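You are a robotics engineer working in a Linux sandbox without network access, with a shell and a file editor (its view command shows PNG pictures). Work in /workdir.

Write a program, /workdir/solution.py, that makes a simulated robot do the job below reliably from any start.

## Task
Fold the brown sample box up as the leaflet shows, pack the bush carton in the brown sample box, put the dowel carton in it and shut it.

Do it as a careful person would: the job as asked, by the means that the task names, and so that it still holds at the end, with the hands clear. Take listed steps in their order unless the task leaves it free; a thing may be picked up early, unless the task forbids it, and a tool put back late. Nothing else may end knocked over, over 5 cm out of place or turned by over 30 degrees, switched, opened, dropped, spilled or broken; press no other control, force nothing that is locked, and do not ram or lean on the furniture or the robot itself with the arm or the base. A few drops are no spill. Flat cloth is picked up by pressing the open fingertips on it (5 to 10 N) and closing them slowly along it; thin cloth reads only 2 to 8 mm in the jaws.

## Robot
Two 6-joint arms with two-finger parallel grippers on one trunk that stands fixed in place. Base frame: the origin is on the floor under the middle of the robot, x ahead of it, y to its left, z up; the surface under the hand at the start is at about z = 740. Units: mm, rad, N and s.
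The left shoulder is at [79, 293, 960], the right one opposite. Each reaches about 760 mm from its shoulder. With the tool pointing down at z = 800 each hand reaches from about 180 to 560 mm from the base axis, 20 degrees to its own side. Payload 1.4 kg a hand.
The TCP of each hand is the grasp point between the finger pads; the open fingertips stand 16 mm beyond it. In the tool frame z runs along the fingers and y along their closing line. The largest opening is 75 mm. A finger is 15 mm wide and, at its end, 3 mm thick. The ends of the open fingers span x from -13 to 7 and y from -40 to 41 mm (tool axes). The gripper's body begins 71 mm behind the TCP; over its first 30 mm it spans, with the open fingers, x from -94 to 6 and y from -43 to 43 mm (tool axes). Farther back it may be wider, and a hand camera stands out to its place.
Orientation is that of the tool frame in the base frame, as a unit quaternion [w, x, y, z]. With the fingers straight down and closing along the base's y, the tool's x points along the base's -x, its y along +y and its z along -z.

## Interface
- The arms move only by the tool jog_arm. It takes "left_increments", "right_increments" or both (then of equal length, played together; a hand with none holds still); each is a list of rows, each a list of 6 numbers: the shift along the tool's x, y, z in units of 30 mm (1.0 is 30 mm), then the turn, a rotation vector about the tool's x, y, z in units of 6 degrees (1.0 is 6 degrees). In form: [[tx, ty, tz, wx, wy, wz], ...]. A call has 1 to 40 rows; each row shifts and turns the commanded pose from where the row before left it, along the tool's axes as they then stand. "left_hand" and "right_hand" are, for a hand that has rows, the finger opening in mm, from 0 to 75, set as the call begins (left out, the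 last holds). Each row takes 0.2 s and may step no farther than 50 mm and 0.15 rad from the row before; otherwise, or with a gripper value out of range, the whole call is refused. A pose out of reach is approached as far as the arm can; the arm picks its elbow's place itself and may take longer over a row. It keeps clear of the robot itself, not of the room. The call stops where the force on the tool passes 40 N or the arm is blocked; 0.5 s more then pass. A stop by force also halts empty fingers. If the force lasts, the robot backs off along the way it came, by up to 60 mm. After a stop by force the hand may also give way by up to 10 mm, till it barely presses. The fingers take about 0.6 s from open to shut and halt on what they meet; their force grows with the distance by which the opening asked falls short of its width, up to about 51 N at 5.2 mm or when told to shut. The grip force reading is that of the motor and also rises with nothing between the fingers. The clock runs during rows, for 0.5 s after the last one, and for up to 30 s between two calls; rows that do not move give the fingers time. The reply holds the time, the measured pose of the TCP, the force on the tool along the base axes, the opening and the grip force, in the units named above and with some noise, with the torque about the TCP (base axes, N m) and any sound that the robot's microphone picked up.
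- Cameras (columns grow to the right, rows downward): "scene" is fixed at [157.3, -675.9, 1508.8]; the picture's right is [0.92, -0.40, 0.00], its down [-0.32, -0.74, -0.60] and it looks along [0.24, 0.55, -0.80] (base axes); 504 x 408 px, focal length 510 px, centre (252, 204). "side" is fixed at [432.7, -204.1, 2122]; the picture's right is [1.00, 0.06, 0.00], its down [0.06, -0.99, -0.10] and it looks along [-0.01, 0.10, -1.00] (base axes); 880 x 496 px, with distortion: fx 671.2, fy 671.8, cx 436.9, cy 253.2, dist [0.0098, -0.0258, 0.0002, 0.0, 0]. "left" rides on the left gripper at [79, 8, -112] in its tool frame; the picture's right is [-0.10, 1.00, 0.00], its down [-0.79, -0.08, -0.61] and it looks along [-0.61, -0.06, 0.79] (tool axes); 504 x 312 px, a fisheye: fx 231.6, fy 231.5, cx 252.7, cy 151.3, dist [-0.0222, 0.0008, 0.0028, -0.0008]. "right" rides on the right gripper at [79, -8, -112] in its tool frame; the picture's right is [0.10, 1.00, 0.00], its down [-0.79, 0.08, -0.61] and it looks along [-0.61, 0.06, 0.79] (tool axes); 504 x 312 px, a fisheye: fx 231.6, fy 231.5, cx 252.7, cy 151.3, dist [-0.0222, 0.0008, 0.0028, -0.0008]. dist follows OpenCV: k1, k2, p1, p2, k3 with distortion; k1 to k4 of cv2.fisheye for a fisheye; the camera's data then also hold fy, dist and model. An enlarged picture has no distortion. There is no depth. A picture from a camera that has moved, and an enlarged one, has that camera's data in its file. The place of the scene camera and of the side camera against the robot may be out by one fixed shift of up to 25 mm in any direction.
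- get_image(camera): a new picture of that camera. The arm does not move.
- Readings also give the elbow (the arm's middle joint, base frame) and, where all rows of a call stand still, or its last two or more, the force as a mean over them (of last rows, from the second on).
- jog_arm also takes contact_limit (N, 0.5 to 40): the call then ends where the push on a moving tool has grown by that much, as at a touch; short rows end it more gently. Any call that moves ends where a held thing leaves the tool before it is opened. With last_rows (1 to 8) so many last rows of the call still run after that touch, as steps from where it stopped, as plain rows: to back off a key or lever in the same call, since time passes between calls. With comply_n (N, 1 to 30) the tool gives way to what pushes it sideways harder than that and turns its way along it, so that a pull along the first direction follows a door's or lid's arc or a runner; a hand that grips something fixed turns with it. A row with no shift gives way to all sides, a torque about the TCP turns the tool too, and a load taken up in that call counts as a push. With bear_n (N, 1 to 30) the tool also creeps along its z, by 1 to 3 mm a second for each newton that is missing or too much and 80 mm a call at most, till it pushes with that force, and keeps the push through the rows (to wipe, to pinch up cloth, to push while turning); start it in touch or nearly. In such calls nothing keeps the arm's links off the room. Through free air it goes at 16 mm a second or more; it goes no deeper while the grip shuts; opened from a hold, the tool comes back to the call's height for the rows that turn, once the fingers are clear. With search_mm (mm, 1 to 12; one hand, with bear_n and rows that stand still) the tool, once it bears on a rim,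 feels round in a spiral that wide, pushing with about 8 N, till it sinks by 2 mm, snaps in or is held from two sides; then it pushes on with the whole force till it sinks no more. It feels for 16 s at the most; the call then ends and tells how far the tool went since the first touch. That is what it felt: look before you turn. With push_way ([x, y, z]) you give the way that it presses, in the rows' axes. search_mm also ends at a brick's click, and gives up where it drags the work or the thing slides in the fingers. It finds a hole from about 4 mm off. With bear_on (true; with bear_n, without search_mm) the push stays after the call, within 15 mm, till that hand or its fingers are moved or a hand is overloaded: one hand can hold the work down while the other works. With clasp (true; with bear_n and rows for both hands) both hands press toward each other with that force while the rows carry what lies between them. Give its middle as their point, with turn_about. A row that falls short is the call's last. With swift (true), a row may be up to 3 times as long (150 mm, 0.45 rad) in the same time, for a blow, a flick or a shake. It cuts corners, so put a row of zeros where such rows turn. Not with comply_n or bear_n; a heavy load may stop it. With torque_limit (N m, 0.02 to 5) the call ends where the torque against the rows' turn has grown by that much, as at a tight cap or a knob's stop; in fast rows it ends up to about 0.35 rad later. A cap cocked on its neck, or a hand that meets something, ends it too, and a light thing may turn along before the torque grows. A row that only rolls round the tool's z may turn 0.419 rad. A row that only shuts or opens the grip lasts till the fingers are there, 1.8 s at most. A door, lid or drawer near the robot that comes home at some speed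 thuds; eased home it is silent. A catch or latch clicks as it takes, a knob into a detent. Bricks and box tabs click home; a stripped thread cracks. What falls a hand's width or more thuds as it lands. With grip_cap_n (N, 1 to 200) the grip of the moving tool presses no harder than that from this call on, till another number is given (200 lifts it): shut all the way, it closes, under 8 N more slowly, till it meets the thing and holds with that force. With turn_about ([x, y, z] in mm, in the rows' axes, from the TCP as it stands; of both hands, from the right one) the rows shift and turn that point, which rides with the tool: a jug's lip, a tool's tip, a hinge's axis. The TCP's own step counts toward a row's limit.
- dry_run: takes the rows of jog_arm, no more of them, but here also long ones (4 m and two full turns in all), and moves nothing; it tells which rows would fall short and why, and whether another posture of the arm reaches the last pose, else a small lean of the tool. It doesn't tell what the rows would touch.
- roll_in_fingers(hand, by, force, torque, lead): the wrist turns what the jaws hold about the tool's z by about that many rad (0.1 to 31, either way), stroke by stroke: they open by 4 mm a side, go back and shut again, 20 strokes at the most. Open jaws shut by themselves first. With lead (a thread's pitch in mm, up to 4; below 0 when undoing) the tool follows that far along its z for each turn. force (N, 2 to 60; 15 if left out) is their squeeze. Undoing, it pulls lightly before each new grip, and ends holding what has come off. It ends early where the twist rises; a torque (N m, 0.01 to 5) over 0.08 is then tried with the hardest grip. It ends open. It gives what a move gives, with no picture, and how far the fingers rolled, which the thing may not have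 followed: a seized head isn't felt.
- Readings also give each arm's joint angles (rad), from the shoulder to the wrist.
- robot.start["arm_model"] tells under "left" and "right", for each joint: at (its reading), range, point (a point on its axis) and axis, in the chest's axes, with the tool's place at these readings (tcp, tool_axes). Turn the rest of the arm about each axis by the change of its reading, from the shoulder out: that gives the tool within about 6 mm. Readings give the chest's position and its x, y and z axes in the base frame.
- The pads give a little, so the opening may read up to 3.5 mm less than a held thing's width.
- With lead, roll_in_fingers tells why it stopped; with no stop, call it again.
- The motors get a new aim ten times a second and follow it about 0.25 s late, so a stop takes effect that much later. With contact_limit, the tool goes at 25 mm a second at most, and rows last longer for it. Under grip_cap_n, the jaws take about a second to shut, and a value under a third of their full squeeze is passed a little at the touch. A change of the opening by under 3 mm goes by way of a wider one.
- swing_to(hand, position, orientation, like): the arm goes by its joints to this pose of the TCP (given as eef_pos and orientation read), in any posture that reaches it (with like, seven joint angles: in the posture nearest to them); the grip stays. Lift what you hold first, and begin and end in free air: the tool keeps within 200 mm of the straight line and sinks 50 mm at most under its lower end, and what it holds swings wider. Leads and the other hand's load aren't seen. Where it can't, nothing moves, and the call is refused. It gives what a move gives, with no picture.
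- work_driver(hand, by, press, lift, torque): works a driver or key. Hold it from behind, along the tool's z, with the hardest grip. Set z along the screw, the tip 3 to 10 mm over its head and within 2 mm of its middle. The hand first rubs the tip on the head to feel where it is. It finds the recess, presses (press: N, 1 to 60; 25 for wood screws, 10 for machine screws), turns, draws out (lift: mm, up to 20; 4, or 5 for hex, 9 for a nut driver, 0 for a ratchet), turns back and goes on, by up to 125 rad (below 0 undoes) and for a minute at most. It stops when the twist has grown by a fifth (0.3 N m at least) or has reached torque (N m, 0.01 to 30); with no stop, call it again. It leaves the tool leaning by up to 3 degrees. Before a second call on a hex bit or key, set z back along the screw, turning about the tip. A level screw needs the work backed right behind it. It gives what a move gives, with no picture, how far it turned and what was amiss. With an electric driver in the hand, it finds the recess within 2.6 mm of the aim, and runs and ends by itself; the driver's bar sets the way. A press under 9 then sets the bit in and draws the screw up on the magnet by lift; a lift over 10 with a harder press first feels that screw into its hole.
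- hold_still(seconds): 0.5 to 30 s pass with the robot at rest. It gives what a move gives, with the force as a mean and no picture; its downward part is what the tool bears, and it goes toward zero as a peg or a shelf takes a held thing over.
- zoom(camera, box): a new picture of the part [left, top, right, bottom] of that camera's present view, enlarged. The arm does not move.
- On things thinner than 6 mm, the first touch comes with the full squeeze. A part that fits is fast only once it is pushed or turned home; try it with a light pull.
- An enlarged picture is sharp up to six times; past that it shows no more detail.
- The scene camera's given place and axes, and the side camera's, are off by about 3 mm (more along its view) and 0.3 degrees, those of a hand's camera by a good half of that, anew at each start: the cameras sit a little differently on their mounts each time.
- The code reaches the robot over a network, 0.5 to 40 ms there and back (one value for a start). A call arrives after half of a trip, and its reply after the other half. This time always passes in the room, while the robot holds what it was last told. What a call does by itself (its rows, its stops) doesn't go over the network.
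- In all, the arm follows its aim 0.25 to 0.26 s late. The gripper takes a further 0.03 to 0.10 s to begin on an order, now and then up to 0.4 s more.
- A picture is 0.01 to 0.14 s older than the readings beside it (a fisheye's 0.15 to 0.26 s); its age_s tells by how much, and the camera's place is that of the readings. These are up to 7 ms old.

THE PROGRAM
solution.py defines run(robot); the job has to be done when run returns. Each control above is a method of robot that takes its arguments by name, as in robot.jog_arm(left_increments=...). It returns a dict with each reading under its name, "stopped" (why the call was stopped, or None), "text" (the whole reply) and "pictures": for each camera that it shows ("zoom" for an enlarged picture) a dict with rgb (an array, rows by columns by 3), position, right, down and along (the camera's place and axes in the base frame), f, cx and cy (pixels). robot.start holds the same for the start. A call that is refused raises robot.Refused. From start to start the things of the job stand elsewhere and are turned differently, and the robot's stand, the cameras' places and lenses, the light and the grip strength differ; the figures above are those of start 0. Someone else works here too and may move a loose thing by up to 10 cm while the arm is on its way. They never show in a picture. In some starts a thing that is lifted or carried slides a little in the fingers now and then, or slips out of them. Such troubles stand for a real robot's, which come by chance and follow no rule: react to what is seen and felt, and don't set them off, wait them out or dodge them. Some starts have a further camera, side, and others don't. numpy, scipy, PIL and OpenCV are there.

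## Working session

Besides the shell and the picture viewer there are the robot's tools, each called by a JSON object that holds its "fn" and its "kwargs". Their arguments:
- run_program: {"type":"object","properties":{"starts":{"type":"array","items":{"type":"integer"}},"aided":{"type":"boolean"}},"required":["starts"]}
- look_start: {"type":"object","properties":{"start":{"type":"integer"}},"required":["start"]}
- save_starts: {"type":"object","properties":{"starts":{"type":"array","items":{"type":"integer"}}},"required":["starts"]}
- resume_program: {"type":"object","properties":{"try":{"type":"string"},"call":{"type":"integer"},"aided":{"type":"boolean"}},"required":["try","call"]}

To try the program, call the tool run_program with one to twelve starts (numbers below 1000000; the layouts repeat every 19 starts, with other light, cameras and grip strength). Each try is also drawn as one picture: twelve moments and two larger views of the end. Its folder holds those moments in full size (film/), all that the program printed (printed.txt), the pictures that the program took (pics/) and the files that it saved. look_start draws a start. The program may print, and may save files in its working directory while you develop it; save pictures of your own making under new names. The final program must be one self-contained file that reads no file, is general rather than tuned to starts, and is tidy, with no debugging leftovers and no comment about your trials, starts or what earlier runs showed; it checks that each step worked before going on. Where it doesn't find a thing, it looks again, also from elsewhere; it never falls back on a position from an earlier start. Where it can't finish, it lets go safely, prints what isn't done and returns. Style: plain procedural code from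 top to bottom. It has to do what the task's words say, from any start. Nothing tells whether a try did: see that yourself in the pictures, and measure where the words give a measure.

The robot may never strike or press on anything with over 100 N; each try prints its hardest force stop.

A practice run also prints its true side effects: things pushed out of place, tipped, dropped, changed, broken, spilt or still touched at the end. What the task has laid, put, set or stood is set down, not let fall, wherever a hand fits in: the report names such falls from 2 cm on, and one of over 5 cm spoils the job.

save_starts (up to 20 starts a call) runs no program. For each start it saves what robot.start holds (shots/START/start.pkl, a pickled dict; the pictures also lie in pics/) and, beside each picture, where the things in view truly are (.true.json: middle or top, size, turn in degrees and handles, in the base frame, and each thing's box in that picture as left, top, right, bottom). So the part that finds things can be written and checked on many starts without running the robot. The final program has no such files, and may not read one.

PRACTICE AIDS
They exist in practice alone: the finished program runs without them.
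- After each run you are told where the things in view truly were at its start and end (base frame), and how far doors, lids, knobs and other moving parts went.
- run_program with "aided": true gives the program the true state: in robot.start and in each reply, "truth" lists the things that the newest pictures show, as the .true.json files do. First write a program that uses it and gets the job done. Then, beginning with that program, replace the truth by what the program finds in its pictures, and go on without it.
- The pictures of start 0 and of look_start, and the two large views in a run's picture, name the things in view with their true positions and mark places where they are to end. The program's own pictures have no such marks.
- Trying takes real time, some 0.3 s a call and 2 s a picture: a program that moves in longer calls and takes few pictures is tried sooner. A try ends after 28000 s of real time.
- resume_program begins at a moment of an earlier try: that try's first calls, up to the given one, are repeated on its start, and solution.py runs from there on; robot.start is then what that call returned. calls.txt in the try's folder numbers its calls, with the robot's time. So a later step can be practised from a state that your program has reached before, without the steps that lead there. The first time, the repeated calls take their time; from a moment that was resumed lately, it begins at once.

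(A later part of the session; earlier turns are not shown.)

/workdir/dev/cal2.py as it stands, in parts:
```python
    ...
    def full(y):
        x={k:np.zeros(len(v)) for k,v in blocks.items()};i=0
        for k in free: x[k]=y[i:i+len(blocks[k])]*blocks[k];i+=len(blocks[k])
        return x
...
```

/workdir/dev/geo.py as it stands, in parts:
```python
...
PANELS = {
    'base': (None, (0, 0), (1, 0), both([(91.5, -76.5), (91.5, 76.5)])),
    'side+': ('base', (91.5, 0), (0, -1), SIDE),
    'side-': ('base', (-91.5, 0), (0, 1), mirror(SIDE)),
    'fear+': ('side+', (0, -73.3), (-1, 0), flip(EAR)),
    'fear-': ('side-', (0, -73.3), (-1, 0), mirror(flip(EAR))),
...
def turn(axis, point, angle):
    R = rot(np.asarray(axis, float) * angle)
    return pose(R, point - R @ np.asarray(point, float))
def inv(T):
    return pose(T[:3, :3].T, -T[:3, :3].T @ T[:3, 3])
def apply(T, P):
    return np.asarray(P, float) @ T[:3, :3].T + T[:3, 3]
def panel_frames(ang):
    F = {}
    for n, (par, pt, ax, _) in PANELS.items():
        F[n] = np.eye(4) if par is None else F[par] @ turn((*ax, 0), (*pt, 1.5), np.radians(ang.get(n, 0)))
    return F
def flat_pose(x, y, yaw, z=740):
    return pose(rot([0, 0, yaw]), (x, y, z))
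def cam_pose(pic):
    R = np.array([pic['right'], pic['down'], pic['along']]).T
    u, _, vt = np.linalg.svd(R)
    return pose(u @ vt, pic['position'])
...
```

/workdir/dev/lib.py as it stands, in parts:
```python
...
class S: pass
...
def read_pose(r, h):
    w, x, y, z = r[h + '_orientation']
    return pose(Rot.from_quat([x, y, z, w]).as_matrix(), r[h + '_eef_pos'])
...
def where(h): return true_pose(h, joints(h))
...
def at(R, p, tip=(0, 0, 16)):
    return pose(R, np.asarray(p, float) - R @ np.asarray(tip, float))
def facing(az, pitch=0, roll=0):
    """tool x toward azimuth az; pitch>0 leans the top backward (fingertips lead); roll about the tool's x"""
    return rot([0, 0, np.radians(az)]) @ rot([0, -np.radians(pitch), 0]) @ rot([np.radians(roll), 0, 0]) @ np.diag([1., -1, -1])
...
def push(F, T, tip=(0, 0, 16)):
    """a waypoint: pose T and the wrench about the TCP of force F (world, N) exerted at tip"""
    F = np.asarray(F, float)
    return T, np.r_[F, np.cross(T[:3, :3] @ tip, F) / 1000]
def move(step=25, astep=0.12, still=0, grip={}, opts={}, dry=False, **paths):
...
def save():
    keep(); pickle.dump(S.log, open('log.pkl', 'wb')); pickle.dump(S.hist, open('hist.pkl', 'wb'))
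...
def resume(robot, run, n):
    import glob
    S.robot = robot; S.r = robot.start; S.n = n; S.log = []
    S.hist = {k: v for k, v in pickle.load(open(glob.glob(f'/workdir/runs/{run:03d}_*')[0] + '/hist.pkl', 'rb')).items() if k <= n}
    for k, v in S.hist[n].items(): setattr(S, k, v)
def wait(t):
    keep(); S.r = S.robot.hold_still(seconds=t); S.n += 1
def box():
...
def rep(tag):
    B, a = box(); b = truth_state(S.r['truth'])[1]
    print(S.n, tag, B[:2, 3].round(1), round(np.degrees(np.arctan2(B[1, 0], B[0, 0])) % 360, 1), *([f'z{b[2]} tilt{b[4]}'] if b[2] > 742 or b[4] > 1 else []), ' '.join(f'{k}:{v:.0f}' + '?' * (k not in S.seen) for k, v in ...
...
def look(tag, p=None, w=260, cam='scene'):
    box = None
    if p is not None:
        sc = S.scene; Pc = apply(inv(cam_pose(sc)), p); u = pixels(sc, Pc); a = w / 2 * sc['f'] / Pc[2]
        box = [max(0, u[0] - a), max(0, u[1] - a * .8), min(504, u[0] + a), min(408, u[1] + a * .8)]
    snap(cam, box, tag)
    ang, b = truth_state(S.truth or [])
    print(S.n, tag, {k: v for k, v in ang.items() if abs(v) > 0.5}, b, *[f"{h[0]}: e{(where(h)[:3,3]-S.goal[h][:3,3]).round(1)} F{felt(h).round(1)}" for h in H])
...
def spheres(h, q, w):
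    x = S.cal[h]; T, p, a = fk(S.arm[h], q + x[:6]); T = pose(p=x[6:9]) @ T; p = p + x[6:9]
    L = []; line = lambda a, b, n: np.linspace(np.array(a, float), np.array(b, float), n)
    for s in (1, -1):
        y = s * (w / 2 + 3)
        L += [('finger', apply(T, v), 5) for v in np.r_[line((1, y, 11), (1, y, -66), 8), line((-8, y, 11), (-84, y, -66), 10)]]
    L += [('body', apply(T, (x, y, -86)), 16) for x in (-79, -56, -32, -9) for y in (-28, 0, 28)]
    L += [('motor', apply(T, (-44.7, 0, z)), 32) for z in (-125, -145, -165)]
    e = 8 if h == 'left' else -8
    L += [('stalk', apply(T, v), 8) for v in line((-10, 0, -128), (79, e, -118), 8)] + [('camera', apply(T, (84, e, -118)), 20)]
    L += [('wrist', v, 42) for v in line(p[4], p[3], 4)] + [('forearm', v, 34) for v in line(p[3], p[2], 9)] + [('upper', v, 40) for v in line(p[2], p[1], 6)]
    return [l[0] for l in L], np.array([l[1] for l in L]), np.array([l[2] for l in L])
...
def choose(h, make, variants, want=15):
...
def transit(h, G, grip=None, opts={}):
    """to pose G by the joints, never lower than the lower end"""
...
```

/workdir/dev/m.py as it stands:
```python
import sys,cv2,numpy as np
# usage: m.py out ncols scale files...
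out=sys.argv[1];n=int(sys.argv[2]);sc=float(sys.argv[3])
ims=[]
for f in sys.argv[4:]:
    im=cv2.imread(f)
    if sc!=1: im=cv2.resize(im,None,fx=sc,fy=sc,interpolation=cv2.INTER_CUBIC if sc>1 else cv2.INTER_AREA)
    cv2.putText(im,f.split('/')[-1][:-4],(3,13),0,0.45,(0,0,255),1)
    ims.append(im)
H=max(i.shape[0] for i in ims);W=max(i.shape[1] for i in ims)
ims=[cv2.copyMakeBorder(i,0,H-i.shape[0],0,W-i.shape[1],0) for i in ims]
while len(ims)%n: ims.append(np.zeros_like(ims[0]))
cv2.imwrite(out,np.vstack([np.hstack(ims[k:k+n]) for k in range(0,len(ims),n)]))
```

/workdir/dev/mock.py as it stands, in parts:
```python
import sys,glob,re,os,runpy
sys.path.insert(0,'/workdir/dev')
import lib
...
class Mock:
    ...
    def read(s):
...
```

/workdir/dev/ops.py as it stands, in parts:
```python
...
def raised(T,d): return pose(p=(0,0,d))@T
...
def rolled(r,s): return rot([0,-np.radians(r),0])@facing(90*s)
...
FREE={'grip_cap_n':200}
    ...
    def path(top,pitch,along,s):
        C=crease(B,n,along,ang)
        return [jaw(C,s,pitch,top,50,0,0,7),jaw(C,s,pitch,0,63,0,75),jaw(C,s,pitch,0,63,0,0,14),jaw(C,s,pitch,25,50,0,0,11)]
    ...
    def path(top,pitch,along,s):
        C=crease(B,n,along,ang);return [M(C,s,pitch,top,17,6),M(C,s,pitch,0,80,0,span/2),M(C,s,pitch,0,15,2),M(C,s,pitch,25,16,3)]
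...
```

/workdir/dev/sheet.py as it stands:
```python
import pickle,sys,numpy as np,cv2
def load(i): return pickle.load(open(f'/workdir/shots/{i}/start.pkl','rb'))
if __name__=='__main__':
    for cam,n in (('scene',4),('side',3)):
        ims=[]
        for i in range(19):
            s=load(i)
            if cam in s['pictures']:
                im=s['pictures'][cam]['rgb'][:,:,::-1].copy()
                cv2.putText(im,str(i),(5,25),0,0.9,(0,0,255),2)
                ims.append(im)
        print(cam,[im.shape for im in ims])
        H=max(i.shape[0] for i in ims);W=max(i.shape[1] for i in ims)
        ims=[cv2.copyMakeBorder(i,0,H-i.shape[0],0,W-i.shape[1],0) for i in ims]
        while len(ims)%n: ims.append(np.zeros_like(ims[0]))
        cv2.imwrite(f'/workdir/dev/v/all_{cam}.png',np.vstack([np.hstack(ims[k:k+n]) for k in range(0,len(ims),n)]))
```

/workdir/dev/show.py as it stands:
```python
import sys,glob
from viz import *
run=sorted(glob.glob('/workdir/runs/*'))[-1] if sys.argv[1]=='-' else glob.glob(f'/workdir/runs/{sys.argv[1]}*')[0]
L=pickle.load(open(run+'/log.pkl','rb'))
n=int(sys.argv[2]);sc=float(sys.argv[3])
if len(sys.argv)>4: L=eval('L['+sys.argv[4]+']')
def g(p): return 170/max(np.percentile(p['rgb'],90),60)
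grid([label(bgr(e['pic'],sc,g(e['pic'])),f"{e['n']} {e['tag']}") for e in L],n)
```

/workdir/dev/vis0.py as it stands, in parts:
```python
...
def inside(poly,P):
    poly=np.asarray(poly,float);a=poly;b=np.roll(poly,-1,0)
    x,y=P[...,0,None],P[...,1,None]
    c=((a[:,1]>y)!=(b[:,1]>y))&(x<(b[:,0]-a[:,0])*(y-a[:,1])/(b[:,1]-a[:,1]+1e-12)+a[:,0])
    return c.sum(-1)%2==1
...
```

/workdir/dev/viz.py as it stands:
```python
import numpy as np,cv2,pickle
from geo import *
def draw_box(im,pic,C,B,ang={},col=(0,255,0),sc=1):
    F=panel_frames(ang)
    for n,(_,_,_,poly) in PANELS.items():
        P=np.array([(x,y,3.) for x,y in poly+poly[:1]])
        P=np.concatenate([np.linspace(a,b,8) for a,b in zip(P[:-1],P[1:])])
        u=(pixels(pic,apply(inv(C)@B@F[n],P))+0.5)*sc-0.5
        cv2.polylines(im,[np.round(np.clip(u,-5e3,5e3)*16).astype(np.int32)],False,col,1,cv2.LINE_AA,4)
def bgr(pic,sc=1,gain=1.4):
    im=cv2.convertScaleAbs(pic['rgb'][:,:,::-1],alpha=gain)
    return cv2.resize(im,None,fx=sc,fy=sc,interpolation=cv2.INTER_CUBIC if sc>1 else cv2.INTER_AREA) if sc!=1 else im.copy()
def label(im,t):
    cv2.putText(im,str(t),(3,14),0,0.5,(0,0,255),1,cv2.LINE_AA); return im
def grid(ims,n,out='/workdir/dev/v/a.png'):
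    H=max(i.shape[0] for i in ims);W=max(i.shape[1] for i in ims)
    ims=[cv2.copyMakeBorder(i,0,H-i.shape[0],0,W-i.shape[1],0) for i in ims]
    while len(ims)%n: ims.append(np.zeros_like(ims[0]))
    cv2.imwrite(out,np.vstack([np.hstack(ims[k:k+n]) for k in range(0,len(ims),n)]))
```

```bash
cd /workdir/dev; cat >> ops.py <<'E'
def stick(B,y,z,pitch,x=0,F=(0,0,0)):
    """fingertips' leading corner at (x,y,z) of the box frame, camera toward the box's front"""
    return push(B[:3,:3]@np.array(F,float),B@at(facing(-90,pitch),(x,y,z),(7,0,16)))
def hold_base(o,B,y=-25,N=14,tilt=22):
    D=B@at(facing(0,-10)@rot([-np.radians(tilt),0,0]),(0,y,2))
    if D[1,2]*B[1,1]<0: D=B@at(facing(0,-10)@rot([np.radians(tilt),0,0]),(0,y,2))
    transit(o,raised(D,100),0,FREE)
    move(**{o:[raised(D,6),push((0,0,-N),D)]},step=20)
def sweep_flap(h):
    B,ang=box();Y=274.8
    transit(h,stick(B,Y+60,70,30)[0],40,FREE)
    move(**{h:[stick(B,Y+a,z,p) for a,z,p in ((55,14,30),(25,20,30),(0,32,25),(-22,26,20),(-34,12,12))]+[stick(B,Y-36,5,10,F=(0,0,-8))]},step=10,still=1);rep('flat')
    wait(8);rep('wait')
    move(**{h:[stick(B,Y+a,z,p) for a,z,p in ((-30,25,10),(0,40,10),(10,80,0))]});rep('let go')
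def lid_point(back,lid,u,v=0):
    F=panel_frames({'back':back,'lid':lid})['lid']
    return apply(F,(0,131.7+u,v))
def lift_lid(h,top=60):
    B,ang=box();al=ang['flap']
    def G(s,th,d=22,up=0):
        F=panel_frames({'back':th,'flap':al})['flap'];r=min(al-90+th,50)
        return raised(B@at(rot([0,0,np.pi/2])@rolled(r,s),apply(F,(0,274.8+d,1.5))),up)
    s,=choose(h,lambda s:[G(s,0,up=60),G(s,0),G(s,top/2),G(s,top)],[(1,),(-1,)])
    transit(h,G(s,0,70),36,FREE)
    move(**{h:G(s,0)},step=15)
    move(**{h:G(s,0)},grip={h:0},opts={'grip_cap_n':15},still=4);rep('pinched')
    move(**{h:[G(s,t) for t in np.linspace(5,top,8)]});rep('lifted')
    wait(6)
    move(**{h:[G(s,t) for t in np.linspace(top,30,4)]})
    move(**{h:G(s,30)},grip={h:36},opts=FREE,still=1)
    move(**{h:G(s,30,80)});rep('let go')
def push_lid(h,steps,pitch=35,u=115,F=(0,0,0)):
    B,ang=box()
    move(**{h:[stick(B,*lid_point(b,l,u)[1:],pitch,F=F) for b,l in steps]},step=15)
E
cat > ../solution.py <<'E'
import sys; sys.path.insert(0,'/workdir/dev')
from ops import *
def run(robot):
  try:
    resume(robot,50,343)
    h='right';o='left'
    B,ang=box()
    hold_base(o,B);rep('held')
    sweep_flap(h)
    lift_lid(h);look('lifted')
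    B,ang=box();th=max(ang['back'],25)
    e=lid_point(th,ang['lid'],143)
    transit(h,stick(B,e[1]+35,e[2]+60,45)[0],40,FREE)
    move(**{h:[stick(B,e[1]+35,e[2]-35,45),stick(B,e[1]-10,e[2]-35,45)]},step=15);rep('under')
    push_lid(h,[(t,0) for t in (45,55,65,75)],45);rep('75')
    push_lid(h,[(85,0),(90,5),(90,15)],40);rep('90');look('up')
    push_lid(h,[(90,25),(90,30)],35);rep('lid30')
    wait(6);look('30')
  finally: save()
E
python3 mock.py "(410,1.6,170.3)" "{'flap':104}"| grep -v -E "^[0-9]+ "
```

```text
choose right ((-99, 'reach'), (1,))Traceback (most recent call last):
  File "/workdir/dev/mock.py", line 42, in <module>
    runpy.run_path('/workdir/solution.py')['run'](Mock())
    ~~~~~~~~~~~~~~~~~~~~~~~~~~~~~~~~~~~~~~~~~~~~~^^^^^^^^
  File "/workdir/solution.py", line 10, in run
    lift_lid(h);look('lifted')
    ~~~~~~~~^^^
  File "/workdir/dev/ops.py", line 232, in lift_lid
    transit(h,G(s,0,70),36,FREE)
    ~~~~~~~^^^^^^^^^^^^^^^^^^^^^
  File "/workdir/dev/lib.py", line 231, in transit
    return move(**{h: path + [G]}, step=40, astep=0.145, grip={} if grip is None else {h: grip}, opts=opts)
  File "/workdir/dev/lib.py", line 80, in move
    if e > 1: raise RuntimeError(f'UNREACHABLE {h} {T[:3, 3].round()} {q.round(2)} {e:.1f}')
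              ^^^^^^^^^^^^^^^^^^^^^^^^^^^^^^^^^^^^^^^^^^^^^^^^^^^^^^^^^^^^^^^^^^^^^^^^^^^^^^
RuntimeError: UNREACHABLE right [ 362. -279.  830.] [ 0.29  0.24  2.22  0.73  1.72 -2.09] 6.6
```

```bash
cd /workdir/dev; python3 - <<'E'
s=open('ops.py').read()
s=s.replace("def G(s,th,d=22,up=0):\n        F=panel_frames({'back':th,'flap':al})['flap'];r=min(al-90+th,50)\n        return raised(B@at(rot([0,0,np.pi/2])@rolled(r,s),apply(F,(0,274.8+d,1.5))),up)",
"def G(s,th,up=0,d=22):\n        F=panel_frames({'back':th,'flap':al})['flap'];r=min(al-90+th,45)\n        return raised(B@at(rot([0,0,np.pi/2])@rolled(r,s[0])@rot([0,-np.radians(s[1]),0]),apply(F,(0,274.8+d,1.5))),up)")
s=s.replace("[(1,),(-1,)])\n    transit(h,G(s,0,70)","[((s,p),) for p in (0,-15,15,-30,30) for s in (1,-1)])\n    transit(h,G(s,0,70)")
open('ops.py','w').write(s)
E
python3 mock.py "(410,1.6,170.3)" "{'flap':104}" 2>&1| grep -v -E "^[0-9]+ " | tail
```

```text
  File "/workdir/solution.py", line 16, in run
    push_lid(h,[(85,0),(90,5),(90,15)],40);rep('90');look('up')
    ~~~~~~~~^^^^^^^^^^^^^^^^^^^^^^^^^^^^^^
  File "/workdir/dev/ops.py", line 242, in push_lid
    move(**{h:[stick(B,*lid_point(b,l,u)[1:],pitch,F=F) for b,l in steps]},step=15)
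    ~~~~^^^^^^^^^^^^^^^^^^^^^^^^^^^^^^^^^^^^^^^^^^^^^^^^^^^^^^^^^^^^^^^^^^^^^^^^^^^
  File "/workdir/dev/lib.py", line 80, in move
    if e > 1: raise RuntimeError(f'UNREACHABLE {h} {T[:3, 3].round()} {q.round(2)} {e:.1f}')
              ^^^^^^^^^^^^^^^^^^^^^^^^^^^^^^^^^^^^^^^^^^^^^^^^^^^^^^^^^^^^^^^^^^^^^^^^^^^^^^
RuntimeError: UNREACHABLE right [394. -93. 919.] [0.21 0.17 2.18 0.42 0.9  2.08] 3.7
```

```bash
cd /workdir/dev; python3 - <<'E'
s=open('ops.py').read()
s=s.replace("B@at(facing(-90,pitch),(x,y,z),(7,0,16)))","B@at(rot([0,0,np.pi/2])@rolled(-pitch,-1),(x,y,z),(0,3,16)))")
s=s.replace("transit(h,stick(B,Y+60,70,30)[0],40,FREE)","transit(h,stick(B,Y+60,70,30)[0],0,FREE)")
s=s.replace("(-34,12,12))]+[stick(B,Y-36,5,10,F","(-30,12,12))]+[stick(B,Y-32,3,10,F")
open('ops.py','w').write(s)
s=open('../solution.py').read()
s=s.replace("45)[0],40,FREE","45)[0],0,FREE")
open('../solution.py','w').write(s)
E
python3 mock.py "(410,1.6,170.3)" "{'flap':104}" 2>&1| grep -v -E "^[0-9]+ " | tail
```

```text
choose right ((-1, 'other'), ((-1, 30),))
  CLEAR 353 27 ('wrist', 'wrist', 14) 15
  CLEAR 355 27 ('wrist', 'wrist', 0) 7
mock done
```

```bash
cd /workdir/dev; sed -i 's/def hold_base(o,B,y=-25,N=14,tilt=22)/def hold_base(o,B,y=-22,N=14,tilt=29)/' ops.py; python3 mock.py "(410,1.6,170.3)" "{'flap':104}" 2>&1| grep -v -E "^[0-9]+ " | tail
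```

```text
choose right ((17, 'body'), ((-1, 30),))
mock done
```

{"fn": "resume_program", "kwargs": {"try": "050_start0", "call": 343, "aided": true}}

```text
start 0: the program crashed; ended at 820 s after 6 calls; force stops 1, the hardest at 40 N; side effects: sample box is still touched; picture: runs/051_start0/film.png
truly, at the start (base frame, mm): brown sample box middle [389.0, -144.0, 741.0], turned -175.0 degrees; bush carton middle [468.0, 199.0, 748.0], turned 18.0 degrees; brown sample box inside top [389.0, -146.0, 743.0], turned -175.0 degrees; dowel carton middle [366.0, 298.0, 748.0], turned -1.0 degrees; brown sample box inner wall middle [376.0, 21.0, 741.0], turned to -0.0 degrees (shut 90.0, open 0.0); brown sample box wall top middle [378.0, -10.0, 741.0], turned to -0.0 degrees (shut 90.0, open 0.0); brown sample box right side middle [270.0, -154.0, 741.0], turned to -0.0 degrees (shut 90.0, open 0.0); brown sample box right front ear middle [262.0, -52.0, 741.0], turned to -0.0 degrees (shut 90.0, open 0.0); brown sample box front wall middle [381.0, -40.0, 741.0], turned to -0.0 degrees (shut 90.0, open 0.0); brown sample box right back ear middle [279.0, -256.0, 741.0], turned to 0.0 degrees (shut 90.0, open 0.0); brown sample box left front ear middle [499.0, -32.0, 741.0], turned to -0.0 degrees (shut 90.0, open 0.0); brown sample box back wall middle [398.0, -248.0, 741.0], turned to -0.0 degrees (shut 90.0, open 0.0); brown sample box left side middle [508.0, -135.0, 741.0], turned to -0.0 degrees (shut 90.0, open 0.0); brown sample box right lid wing middle [298.0, -359.0, 741.0], turned to 0.0 degrees (shut 90.0, open 0.0); brown sample box lid middle [406.0, -347.0, 741.0], turned to 0.0 degrees (shut 90.0, open 0.0); brown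 sample box left back ear middle [516.0, -237.0, 741.0], turned to 0.0 degrees (shut 90.0, open 0.0)
truly, at the end (base frame, mm): brown sample box middle [417.0, 45.0, 741.0], turned 169.0 degrees; bush carton middle [482.0, 285.0, 748.0], turned -1.0 degrees; brown sample box inside top [417.0, 43.0, 743.0], turned 169.0 degrees; dowel carton middle [366.0, 298.0, 748.0], turned -1.0 degrees; brown sample box lid flap middle [366.0, -229.0, 764.0], turned to 81.8 degrees (shut 90.0, open 0.0); brown sample box right back ear middle [341.0, -21.0, 770.0], turned to 80.3 degrees (shut 90.0, open 0.0); brown sample box inner wall middle [430.0, 113.0, 770.0], turned to 97.6 degrees (shut 90.0, open 0.0); brown sample box back wall middle [398.0, -58.0, 741.0], turned to 0.0 degrees (shut 90.0, open 0.0); brown sample box left back ear middle [465.0, -43.0, 770.0], turned to 81.2 degrees (shut 90.0, open 0.0); brown sample box right side middle [327.0, 62.0, 769.0], turned to 88.8 degrees (shut 90.0, open 0.0); brown sample box front wall middle [431.0, 120.0, 769.0], turned to 89.5 degrees (shut 90.0, open 0.0); brown sample box left side middle [508.0, 28.0, 769.0], turned to 88.8 degrees (shut 90.0, open 0.0); brown sample box wall top middle [431.0, 117.0, 797.0], turned to 81.6 degrees (shut 90.0, open 0.0); brown sample box left front ear middle [492.0, 105.0, 770.0], turned to 89.6 degrees (shut 90.0, open 0.0); brown sample box lid middle [380.0, -155.0, 741.0], turned to -0.0 degrees (shut 90.0, open 0.0); brown sample box left lid wing middle [465.0, -174.0, 762.0], turned to 89.3 degrees (shut 90.0, open 0.0)
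truly, parts that move: brown sample box inner wall turns from 90 (shut) to 0 (open) degrees: -0 at the start, -0 to 98.4 on the way, 97.6 at the end; brown sample box wall top turns from 90 (shut) to 0 (open) degrees: -0 at the start, -0 to 81.6 on the way, 81.6 at the end; brown sample box right side turns from 90 (shut) to 0 (open) degrees: -0 at the start, -0 to 88.8 on the way, 88.8 at the end; brown sample box right front ear turns from 90 (shut) to 0 (open) degrees: -0 at the start, -0 to -0 on the way, -0 at the end; brown sample box front wall turns from 90 (shut) to 0 (open) degrees: -0 at the start, -0 to 89.6 on the way, 89.5 at the end; brown sample box right back ear turns from 90 (shut) to 0 (open) degrees: 0 at the start, 0 to 80.5 on the way, 80.3 at the end; brown sample box left front ear turns from 90 (shut) to 0 (open) degrees: -0 at the start, -0 to 89.6 on the way, 89.6 at the end; brown sample box back wall turns from 90 (shut) to 0 (open) degrees: -0 at the start, -0 to -0 on the way, 0 at the end
   [345] ['stopped in row 12 (left hand): the force on the tool passed its limit at 40 N (the readings are from after the stop); the commanded pose is now the measured one']
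STOP 345 stopped in row 12 (left hand): the force on the tool passed its limit at 40 N (the readings are from after the stop); the commanded pose is now the measured one
345 held [411.1  11.4] 169.7 side+:89 side-:89 fear+:90? fear-:90? bear+:80 bear-:81 front:90 top:82 inner:98 wing+:88 wing-:89 flap:82 w 0.0 45.4
347 flat [417.   44.6] 169.5 side+:89 side-:89 fear+:90? fear-:90? bear+:80 bear-:81 front:90 top:82 inner:98 wing+:88 wing-:89 flap:84 w 0.0 0.0
348 wait [417.   44.6] 169.5 side+:89 side-:89 fear+:90? fear-:90? bear+:80 bear-:81 front:90 top:82 inner:98 wing+:88 wing-:89 flap:84 w 0.0 0.0
349 let go [417.   44.6] 169.5 side+:89 side-:89 fear+:90? fear-:90? bear+:80 bear-:81 front:90 top:82 inner:98 wing+:88 wing-:89 flap:82 w 0.0 0.0
choose right ((-99, 'reach'), ((1, 0),))
Traceback (most recent call last):
  File "solution.py", line 10, in run
    lift_lid(h);look('lifted')
    ~~~~~~~~^^^
  File "/workdir/dev/ops.py", line 232, in lift_lid
    transit(h,G(s,0,70),36,FREE)
    ~~~~~~~^^^^^^^^^^^^^^^^^^^^^
  File "/workdir/dev/lib.py", line 231, in transit
    return move(**{h: path + [G]}, step=40, astep=0.145, grip={} if grip is None else {h: grip}, opts=opts)
  File "/workdir/dev/lib.py", line 80, in move
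    if e > 1: raise RuntimeError(f'UNREACHABLE {h} {T[:3, 3].round()} {q.round(2)} {e:.1f}')
              ^^^^^^^^^^^^^^^^^^^^^^^^^^^^^^^^^^^^^^^^^^^^^^^^^^^^^^^^^^^^^^^^^^^^^^^^^^^^^^
RuntimeError: UNREACHABLE right [ 370. -264.  846.] [ 0.17  0.11  2.25  0.68  1.43 -2.14] 15.2
```

```bash
cd /workdir; cat runs/051_start0/calls.txt | tail -8 | cut -c1-150; ls runs/051_start0/film; cd dev; python3 - <<'E'
from ops import *
h=pickle.load(open('../runs/051_start0/hist.pkl','rb'))
B=flat_pose(411.1,11.4,np.radians(169.7))
for n in (344,345):
    T=inv(B)@h[n]['goal']['left'];print(n,apply(T,(0,0,16)).round(1),T[:3,:3].round(2).tolist())
E
python3 m.py v/a.png 3 0.9 $(ls ../runs/051_start0/film/*scene* 2>/dev/null | sed -n '3p;6p;9p') 2>&1 | tail -1
```

```text
342 790.2 s jog_arm
343 795.8 s hold_still
344 799.1 s jog_arm
345 802.1 s jog_arm
346 804.0 s jog_arm
347 809.1 s jog_arm
348 817.7 s hold_still
349 819.8 s jog_arm
00_753s.png
01_753s.png
02_753s.png
03_796s.png
04_796s.png
05_796s.png
06_796s.png
07_796s.png
08_796s.png
09_820s.png
10_820s.png
11_820s.png
344 [ -0.5 -12.2 102. ] [[0.98, -0.08, -0.16], [0.01, -0.88, 0.48], [-0.17, -0.48, -0.86]]
345 [ 0.3 -7.3  5. ] [[0.99, -0.06, -0.15], [0.02, -0.88, 0.48], [-0.16, -0.48, -0.86]]
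ValueError: max() iterable argument is empty
```

```bash
cd /workdir; python3 - <<'E'
import cv2,glob
import numpy as np
a=cv2.imread('runs/051_start0/film/10_820s.png');print(a.shape)
b=cv2.imread('start0/pics/000_left.png');print(b.shape)
import pickle
st=pickle.load(open('shots/0/start.pkl','rb'))
b=st['pictures']['left']['rgb'][:,:,::-1]
b=cv2.convertScaleAbs(cv2.resize(b,None,fx=1.6,fy=1.6),alpha=2.5)
a=cv2.convertScaleAbs(cv2.resize(a[:250,100:400],None,fx=2,fy=2,interpolation=cv2.INTER_CUBIC),alpha=2)
cv2.imwrite('dev/v/a.png',np.hstack([a[:499],b[:499]]))
E
```

```text
(400, 640, 3)
(312, 504, 3)
```

View /workdir/dev/v/a.png

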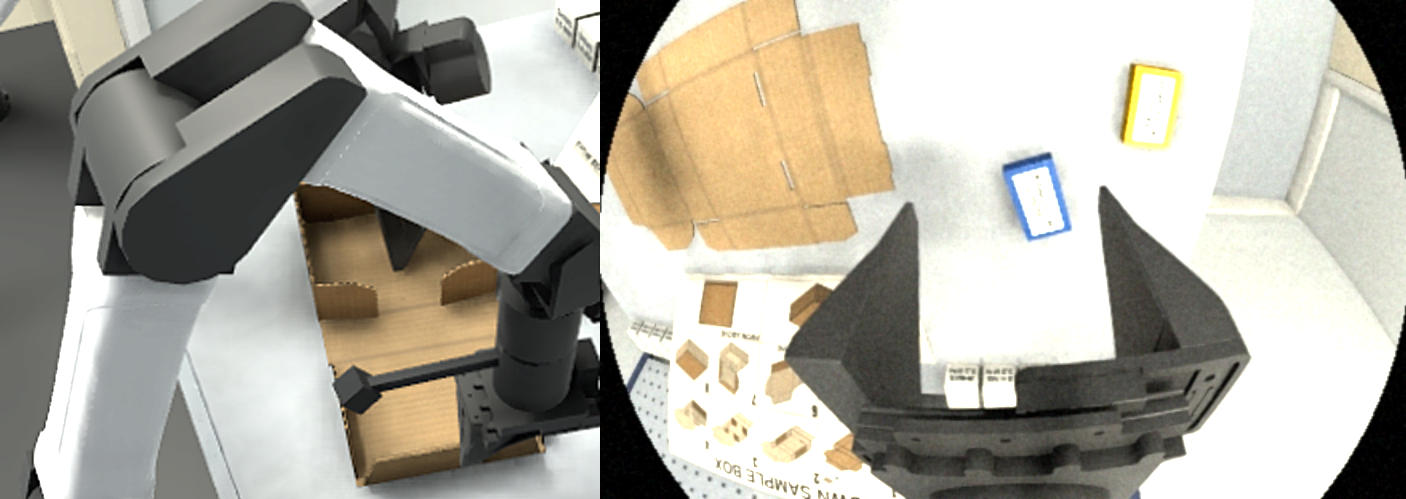

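```bash
cd /workdir/dev; python3 - <<'E'
from ops import *
import sheet
st=sheet.load(0);p=st['pictures']['left'];X=inv(read_pose(st,'left'))@cam_pose(p)
K=np.array([[p['f'],0,p['cx']-.5],[0,p['fy'],p['cy']-.5],[0,0,1]])
for u in ((910,205),(917,215),(868,268),(788,355),(855,430),(920,400),(1102,188),(1220,300),(1248,355),(1185,435),(1112,360)):
    v=np.array([[[(u[0]-600)/1.6-.2,u[1]/1.6-.2]]]);n=cv2.fisheye.undistortPoints(v,K,np.array(p['dist']))[0,0]
    d=X[:3,:3]@np.r_[n,1];o=X[:3,3]
    print(u,[(o+d*(x-o[0])/d[0]).round(0).tolist() for x in (7,-5,-20)])
E
```

```text
(910, 205) [[7.0, -36.0, 10.0], [-5.0, -43.0, 30.0], [-20.0, -53.0, 56.0]]
(917, 215) [[7.0, -32.0, 2.0], [-5.0, -38.0, 21.0], [-20.0, -46.0, 45.0]]
(868, 268) [[7.0, -43.0, -27.0], [-5.0, -52.0, -13.0], [-20.0, -62.0, 5.0]]
(788, 355) [[7.0, -59.0, -63.0], [-5.0, -71.0, -54.0], [-20.0, -85.0, -44.0]]
(855, 430) [[7.0, -32.0, -83.0], [-5.0, -39.0, -78.0], [-20.0, -47.0, -72.0]]
(920, 400) [[7.0, -18.0, -74.0], [-5.0, -22.0, -68.0], [-20.0, -27.0, -60.0]]
(1102, 188) [[7.0, 39.0, 10.0], [-5.0, 45.0, 31.0], [-20.0, 51.0, 56.0]]
(1220, 300) [[7.0, 61.0, -53.0], [-5.0, 69.0, -43.0], [-20.0, 80.0, -30.0]]
(1248, 355) [[7.0, 61.0, -72.0], [-5.0, 70.0, -65.0], [-20.0, 81.0, -57.0]]
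(1185, 435) [[7.0, 38.0, -88.0], [-5.0, 43.0, -84.0], [-20.0, 49.0, -79.0]]
(1112, 360) [[7.0, 26.0, -66.0], [-5.0, 29.0, -59.0], [-20.0, 33.0, -49.0]]
```

```bash
cd /workdir
cd dev; cat >> lib.py <<'E'
def panel_points(B, ang, step=4):
    F = panel_frames(ang); out = {}
    for n, (_, _, _, poly) in PANELS.items():
        poly = np.array(poly, float); lo, hi = poly.min(0), poly.max(0)
        g = np.stack(np.meshgrid(*[np.arange(a, b, step) for a, b in zip(lo, hi)]), -1).reshape(-1, 2)
        e = np.concatenate([np.linspace(a, b, int(np.linalg.norm(b - a) / 2) + 2) for a, b in zip(poly, np.roll(poly, -1, 0))])
        g = np.r_[g[vis0.inside(poly, g)], e]
        out[n] = apply(B @ F[n], np.c_[g, np.full(len(g), 1.5)])
    return out
def gaps(h, T, w, P):
    x, y, z = apply(inv(T), P).T; d = 16 - z; ay = abs(y) - w / 2
    fin = np.max([x - 7, (-8 - .93 * d - x) * .73, -ay, (ay - 3 - .29 * np.minimum(d, 71)) * .96, -d, d - 88], 0)
    body = np.max([x - 6, -94 - x, abs(y) - 43, z + 71, -101 - z], 0)
    motor = np.max([np.hypot(x + 44.7, y) - 32, z + 101, -200 - z], 0)
    e = 8 if h == 'left' else -8
    cam = np.sqrt((x - 84) ** 2 + (y - e) ** 2 + (z + 118) ** 2) - 20
    stalk = np.max([np.hypot(y - e / 2, z + 123) - 8, x - 79, -10 - x], 0)
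    return dict(root=np.where(d > 30, fin, 99), tip=np.where(d <= 30, fin, 99), body=body, motor=motor, cam=cam, stalk=stalk)
def touch(h, T, w, B, ang, lim=6, skip=()):
    T = T[0] if isinstance(T, tuple) else T
    PP = panel_points(B, ang); g = np.mgrid[-150:151:5, -150:151:5].reshape(2, -1).T
    PP['table'] = np.c_[g + T[:2, 3], np.full(len(g), 738.5)]
    return [f'{n}/{k}:{v.min() - 1.5:.0f}' for n, P in PP.items() if n not in skip for k, v in gaps(h, T, w, P).items() if v.min() - 1.5 < lim and not (k == 'tip' and n == 'table')]
E
python3 - <<'E'
s=open('lib.py').read()
s=s.replace("""        L += [('finger', apply(T, v), 5) for v in np.r_[line((1, y, 11), (1, y, -66), 8), line((-8, y, 11), (-84, y, -66), 10)]]""",
"""        L += [('finger', apply(T, (u * (-4 - .93 * d) * .9, y + s * .14 * d, 11 - d)), 5 + .1 * d) for d in (0, 15, 30, 50, 72) for u in (0, .5, 1)]""")
open('lib.py','w').write(s)
s=open('ops.py').read()
a=s.index("def hold_base");b=s.index("def sweep_flap")
s=s[:a]+'''def wall_grip(B,pitch,along=0,up=0): return B@at(facing(0,pitch),(along,-73,30+up))
def grab_front(o,along=0):
    B,ang=box()
    pitch,=choose(o,lambda p:[wall_grip(B,p,along,u) for u in (0,70)],[(-10,),(-20,),(-30,)])
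    transit(o,wall_grip(B,pitch,along,70),45,FREE)
    move(**{o:wall_grip(B,pitch,along)},step=15)
    move(**{o:wall_grip(B,pitch,along)},grip={o:0},opts={'grip_cap_n':30},still=4);rep('grabbed')
def let_go(o,w=45,d=70):
    T=S.goal[o];move(**{o:T},grip={o:w},opts=FREE,still=1);move(**{o:raised(T,d)})
'''+s[b:]
a=s.index("def lift_lid");b=s.index("def push_lid")
s=s[:a]+'''def raise_lid(h,o,tilt=12):
    B,ang=box();T=S.goal[o]
    move(**{o:B@turn((1,0,0),(0,-78,0),np.radians(tilt))@inv(B)@T,h:stick(B,335,70,45)},astep=.05);rep('tilted')
    move(**{h:[stick(B,320,20,45),stick(B,250,20,45)]},step=20)
    move(**{o:raised(T,-2)},astep=.05);rep('under')
'''+s[b:]
open('ops.py','w').write(s)
E
cat > ../solution.py <<'E'
import sys; sys.path.insert(0,'/workdir/dev')
from ops import *
def run(robot):
  try:
    resume(robot,50,343)
    h='right';o='left'
    grab_front(o)
    sweep_flap(h)
    raise_lid(h,o);look('under')
    push_lid(h,[(t,0) for t in (25,35,45)],45,u=120);rep('45')
    push_lid(h,[(t,0) for t in (55,65,75)],45);rep('75')
    push_lid(h,[(85,0),(90,5)],40);rep('90');look('up')
    wait(6)
    push_lid(h,[(90,15),(90,25)],35);rep('lid25')
    push_lid(h,[(90,35)],30);rep('lid35');look('35')
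  finally: save()
E
python3 mock.py "(410,1.6,170.3)" "{'flap':104}" 2>&1| grep -v -E "^[0-9]+ " | tail
python3 - <<'E'
from ops import *
B=flat_pose(410,1.6,np.radians(170.3));a={'side+':89,'side-':89,'fear+':90,'fear-':90,'bear+':81,'bear-':81,'front':90,'top':81,'inner':98,'wing+':88,'wing-':88,'flap':104}
for l in (30,35,40,45): print(l,touch('left',wall_grip(B,-10),10,B,{**a,'back':90,'lid':l},10,('front','top','inner')))
for b in (15,25,35,45,55,75): print(b,touch('right',stick(B,*lid_point(b,0,120)[1:],45),0,B,{**a,'back':b},3))
print(touch('right',stick(B,250,20,45),0,B,{**a,'back':20},3))
E
```

```text
choose left ((116, 'joint3'), (-10,))
mock done
30 ['wing-/body:9', 'flap/body:-0']
35 ['wing-/body:8', 'flap/root:6', 'flap/body:-8', 'flap/motor:8']
40 ['wing-/body:8', 'flap/root:-0', 'flap/body:-13', 'flap/motor:8']
45 ['lid/body:4', 'wing-/body:8', 'flap/root:-6', 'flap/body:-13', 'flap/motor:7']
15 ['lid/tip:-5', 'flap/tip:-6']
25 ['lid/tip:-5', 'flap/tip:-6']
35 ['lid/tip:-4', 'flap/tip:-6']
45 ['lid/tip:-6', 'flap/tip:-6']
55 ['lid/tip:-3', 'flap/tip:-2']
75 ['lid/tip:-0']
[]
```

```bash
cd /workdir/dev; cat > ../solution.py <<'E'
import sys; sys.path.insert(0,'/workdir/dev')
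from ops import *
def run(robot):
  try:
    resume(robot,50,343)
    h='right';o='left'
    grab_front(o)
    sweep_flap(h)
    raise_lid(h,o);look('under')
    push_lid(h,[(t,0) for t in (25,35,45)],45,u=125);rep('45')
    push_lid(h,[(t,0) for t in (55,65,75)],45);rep('75')
    push_lid(h,[(85,0),(90,5)],40);rep('90');look('up')
    wait(6)
    push_lid(h,[(90,12),(90,20)],35);rep('lid20')
    wait(3);look('20')
    B,ang=box()
    def P(r,w,y,z): return B@at(rot([0,0,-np.pi/2])@rolled(-r,1)@rot([0,np.radians(10),0]),(0,y,z),(0,w/2,16))
    move(left=P(0,30,-78,32),grip={o:30},opts=FREE,still=1);rep('open')
    move(left=[P(20,30,-78,48),P(40,30,-78,50)],astep=.08);rep('rolled');look('stop')
    for l,p in ((35,25),(50,15),(62,5)):
        push_lid(h,[(90,l)],p);rep(f'lid{l}')
    look('62')
  finally: save()
E
python3 mock.py "(410,1.6,170.3)" "{'flap':104}" 2>&1| grep -v -E "^[0-9]+ " | tail
```

```text
choose left ((116, 'joint3'), (-10,))
mock done
```

{"fn": "resume_program", "kwargs": {"try": "050_start0", "call": 343, "aided": true}}

```text
start 0: the program ran to its end; ended at 853 s after 26 calls; force stops 0; side effects: none; picture: runs/052_start0/film.png
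truly, at the start (base frame, mm): brown sample box middle [389.0, -144.0, 741.0], turned -175.0 degrees; bush carton middle [468.0, 199.0, 748.0], turned 18.0 degrees; brown sample box inside top [389.0, -146.0, 743.0], turned -175.0 degrees; dowel carton middle [366.0, 298.0, 748.0], turned -1.0 degrees; brown sample box inner wall middle [376.0, 21.0, 741.0], turned to -0.0 degrees (shut 90.0, open 0.0); brown sample box wall top middle [378.0, -10.0, 741.0], turned to -0.0 degrees (shut 90.0, open 0.0); brown sample box right side middle [270.0, -154.0, 741.0], turned to -0.0 degrees (shut 90.0, open 0.0); brown sample box right front ear middle [262.0, -52.0, 741.0], turned to -0.0 degrees (shut 90.0, open 0.0); brown sample box front wall middle [381.0, -40.0, 741.0], turned to -0.0 degrees (shut 90.0, open 0.0); brown sample box right back ear middle [279.0, -256.0, 741.0], turned to 0.0 degrees (shut 90.0, open 0.0); brown sample box left front ear middle [499.0, -32.0, 741.0], turned to -0.0 degrees (shut 90.0, open 0.0); brown sample box back wall middle [398.0, -248.0, 741.0], turned to -0.0 degrees (shut 90.0, open 0.0); brown sample box left side middle [508.0, -135.0, 741.0], turned to -0.0 degrees (shut 90.0, open 0.0); brown sample box right lid wing middle [298.0, -359.0, 741.0], turned to 0.0 degrees (shut 90.0, open 0.0); brown sample box lid middle [406.0, -347.0, 741.0], turned to 0.0 degrees (shut 90.0, open 0.0); brown sample box left back ear middle [516.0, -237.0, 741.0], turned to 0.0 degrees (shut 90.0, open 0.0)
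truly, at the end (base frame, mm): brown sample box middle [412.0, 2.0, 741.0], turned 170.0 degrees; bush carton middle [482.0, 285.0, 748.0], turned -1.0 degrees; brown sample box inside top [412.0, 1.0, 743.0], turned 170.0 degrees; dowel carton middle [366.0, 298.0, 748.0], turned -1.0 degrees; brown sample box wall top middle [426.0, 75.0, 797.0], turned to 78.0 degrees (shut 90.0, open 0.0); brown sample box inner wall middle [425.0, 71.0, 771.0], turned to 101.1 degrees (shut 90.0, open 0.0); brown sample box front wall middle [426.0, 78.0, 769.0], turned to 89.6 degrees (shut 90.0, open 0.0); brown sample box right front ear middle [364.0, 86.0, 770.0], turned to 89.6 degrees (shut 90.0, open 0.0); brown sample box left side middle [503.0, -14.0, 769.0], turned to 88.8 degrees (shut 90.0, open 0.0); brown sample box right side middle [322.0, 19.0, 769.0], turned to 88.8 degrees (shut 90.0, open 0.0); brown sample box left back ear middle [461.0, -85.0, 770.0], turned to 81.6 degrees (shut 90.0, open 0.0); brown sample box right back ear middle [337.0, -63.0, 770.0], turned to 81.4 degrees (shut 90.0, open 0.0); brown sample box back wall middle [394.0, -100.0, 744.0], turned to 4.8 degrees (shut 90.0, open 0.0); brown sample box lid middle [378.0, -187.0, 783.0], turned to 26.3 degrees (shut 90.0, open 0.0); brown sample box left lid wing middle [465.0, -195.0, 803.0], turned to 89.3 degrees (shut 90.0, open 0.0); brown sample box right lid wing middle [293.0, -164.0, 803.0], turned to 87.5 degrees (shut 90.0, open 0.0)
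truly, parts that move: brown sample box inner wall turns from 90 (shut) to 0 (open) degrees: -0 at the start, -0 to 101.1 on the way, 101.1 at the end; brown sample box wall top turns from 90 (shut) to 0 (open) degrees: -0 at the start, -0 to 80.7 on the way, 78 at the end; brown sample box right side turns from 90 (shut) to 0 (open) degrees: -0 at the start, -0 to 88.8 on the way, 88.8 at the end; brown sample box right front ear turns from 90 (shut) to 0 (open) degrees: -0 at the start, -0 to 89.6 on the way, 89.6 at the end; brown sample box front wall turns from 90 (shut) to 0 (open) degrees: -0 at the start, -0 to 90.4 on the way, 89.6 at the end; brown sample box right back ear turns from 90 (shut) to 0 (open) degrees: 0 at the start, 0 to 81.4 on the way, 81.4 at the end; brown sample box left front ear turns from 90 (shut) to 0 (open) degrees: -0 at the start, -0 to 90 on the way, 89.6 at the end; brown sample box back wall turns from 90 (shut) to 0 (open) degrees: -0 at the start, -1.4 to 24.3 on the way, 4.8 at the end
ap:103 w 8.8 0.0
356 75 [411.2   4.2] 170.6 z743.0 tilt1 side+:89 side-:89 fear+:90? fear-:90 bear+:81 bear-:81? front:90 top:80 inner:100 back:24 lid:62 wing+:88 wing-:89 flap:103 w 8.8 0.0
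357 90 [411.4   4.8] 170.6 side+:89 side-:89 fear+:90? fear-:90 bear+:81 bear-:82 front:90 top:79 inner:101 back:4 lid:26 wing+:88? wing-:89 flap:103 w 8.8 0.0
358 up {'inner': 101.1, 'top': 79.3, 'front': 89.7, 'fear-': 89.6, 'side+': 88.8, 'side-': 88.8, 'bear+': 81.4, 'bear-': 81.6, 'flap': 102.6, 'lid': 26.4, 'wing-': 89.3, 'back': 4.1} [411.0, 5.0, 742.0, 170.0, 0] l: e[-0.5  3.1 -2. ] F[ 0.2 -0.3  0.5] r: e[ 1.8 -1.8  0.5] F[ 0.   0.8 -0.6]
360 lid20 [411.4   4.4] 170.4 side+:89 side-:89 fear+:90? fear-:90 bear+:81 bear-:82 front:90 top:79 inner:101 back:4 lid:26 wing+:88 wing-:89 flap:103? w 8.8 0.0
362 20 {'inner': 101.1, 'top': 79.2, 'front': 89.7, 'fear-': 89.6, 'side+': 88.8, 'side-': 88.8, 'bear-': 81.6, 'bear+': 81.4, 'back': 4.1, 'lid': 26.4, 'wing-': 89.3, 'wing+': 87.5} [411.0, 4.0, 742.0, 170.0, 0] l: e[-0.5  2.6 -2. ] F[ 0.1 -0.3  0.6] r: e[ 0.5 -1.8 -0.1] F[ 0.   0.5 -0.5]
363 open [412.2   2.6] 169.7 side+:89 side-:89 fear+:90? fear-:90 bear+:81 bear-:82 front:90 top:78 inner:101 back:5 lid:26 wing+:88 wing-:89 flap:103? w 29.8 0.0
364 rolled [412.2   2.4] 169.7 side+:89 side-:89 fear+:90? fear-:90 bear+:81 bear-:82 front:90 top:78 inner:101 back:5 lid:26 wing+:88 wing-:89 flap:103? w 29.8 0.0
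365 stop {'top': 78.0, 'inner': 101.1, 'front': 89.6, 'fear-': 89.6, 'side-': 88.8, 'side+': 88.8, 'bear-': 81.6, 'bear+': 81.4, 'back': 4.8, 'lid': 26.3, 'wing-': 89.3, 'wing+': 87.5} [412.0, 2.0, 741.0, 170.0, 0] l: e[ 0.4  0.8 -1.5] F[ 0.  -0.1  0.3] r: e[ 0.6 -1.7 -0.1] F[ 0.   0.4 -0.4]
366 lid35 [412.2   2.4] 169.7 side+:89 side-:89 fear+:90? fear-:90 bear+:81 bear-:82 front:90 top:78 inner:101 back:5 lid:26 wing+:88 wing-:89 flap:103? w 29.8 0.0
367 lid50 [412.2   2.4] 169.7 side+:89 side-:89 fear+:90? fear-:90 bear+:81 bear-:82 front:90 top:78 inner:101 back:5 lid:26 wing+:88 wing-:89 flap:103? w 29.8 0.0
368 lid62 [412.2   2.4] 169.7 side+:89 side-:89 fear+:90? fear-:90 bear+:81 bear-:82 front:90 top:78 inner:101 back:5 lid:26 wing+:88 wing-:89 flap:103? w 29.8 0.0
369 62 {'top': 78.0, 'inner': 101.1, 'front': 89.6, 'fear-': 89.6, 'side-': 88.8, 'side+': 88.8, 'bear-': 81.6, 'bear+': 81.4, 'back': 4.8, 'lid': 26.3, 'wing-': 89.3, 'wing+': 87.5} [412.0, 2.0, 741.0, 170.0, 0] l: e[ 0.3  1.  -2.2] F[ 0.1 -0.1  0.4] r: e[ 3.  -0.3  1.1] F[-0.   0.1 -0.5]
```

```bash
cd /workdir; head -14 runs/052_start0/printed.txt | cut -c1-200 | sed 's/side+.*front:90?* //'; cd dev; python3 show.py 052 3 0.8
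```

```text
choose left ((116, 'joint3'), (-10,))
346 grabbed [410.    2.4] 170.2 top:80 inner:100 wing+:88 wing-:89 flap:82 w 8.8 45.4
348 flat [410.    2.5] 170.3 top:80 inner:100 wing+:88 wing-:89 flap:172 w 8.8 0.0
349 wait [410.    2.5] 170.3 top:80 inner:100 wing+:88 wing-:89 flap:172 w 8.8 0.0
350 let go [410.    2.4] 170.2 top:80 inner:100 wing+:88 wing-:89 flap:103 w 8.8 0.0
351 tilted [410.9   3.6] 170.6 z756.0 tilt11 top:80 inner:100 wing+:88 wing-:89 flap:103 w 8.8 0.0
353 under [411.    4.7] 170.2 top:80 inner:100 lid:6 wing+:88 wing-:89 flap:103 w 8.8 0.0
354 under {'inner': 100.3, 'top': 80.1, 'front': 89.8, 'flap': 103.0, 'fear-': 89.6, 'lid': 5.8, 'wing-': 89.3, 'wing+': 87.5, 'side+': 88.7, 'side-': 88.7, 'bear+': 80.4, 'bear-': 81.2} [411.0, 5.0, 
355 45 [409.6   1.8] 170.6 z745.0 tilt2 top:80 inner:100 back:23 lid:24 wing+:88 wing-:89 flap:103 w 8.8 0.0
356 75 [411.2   4.2] 170.6 z743.0 tilt1 top:80 inner:100 back:24 lid:62 wing+:88 wing-:89 flap:103 w 8.8 0.0
357 90 [411.4   4.8] 170.6 top:79 inner:101 back:4 lid:26 wing+:88? wing-:89 flap:103 w 8.8 0.0
358 up {'inner': 101.1, 'top': 79.3, 'front': 89.7, 'fear-': 89.6, 'side+': 88.8, 'side-': 88.8, 'bear+': 81.4, 'bear-': 81.6, 'flap': 102.6, 'lid': 26.4, 'wing-': 89.3, 'back': 4.1} [411.0, 5.0, 742.
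360 lid20 [411.4   4.4] 170.4 top:79 inner:101 back:4 lid:26 wing+:88 wing-:89 flap:103? w 8.8 0.0
362 20 {'inner': 101.1, 'top': 79.2, 'front': 89.7, 'fear-': 89.6, 'side+': 88.8, 'side-': 88.8, 'bear-': 81.6, 'bear+': 81.4, 'back': 4.1, 'lid': 26.4, 'wing-': 89.3, 'wing+': 87.5} [411.0, 4.0, 742.
```

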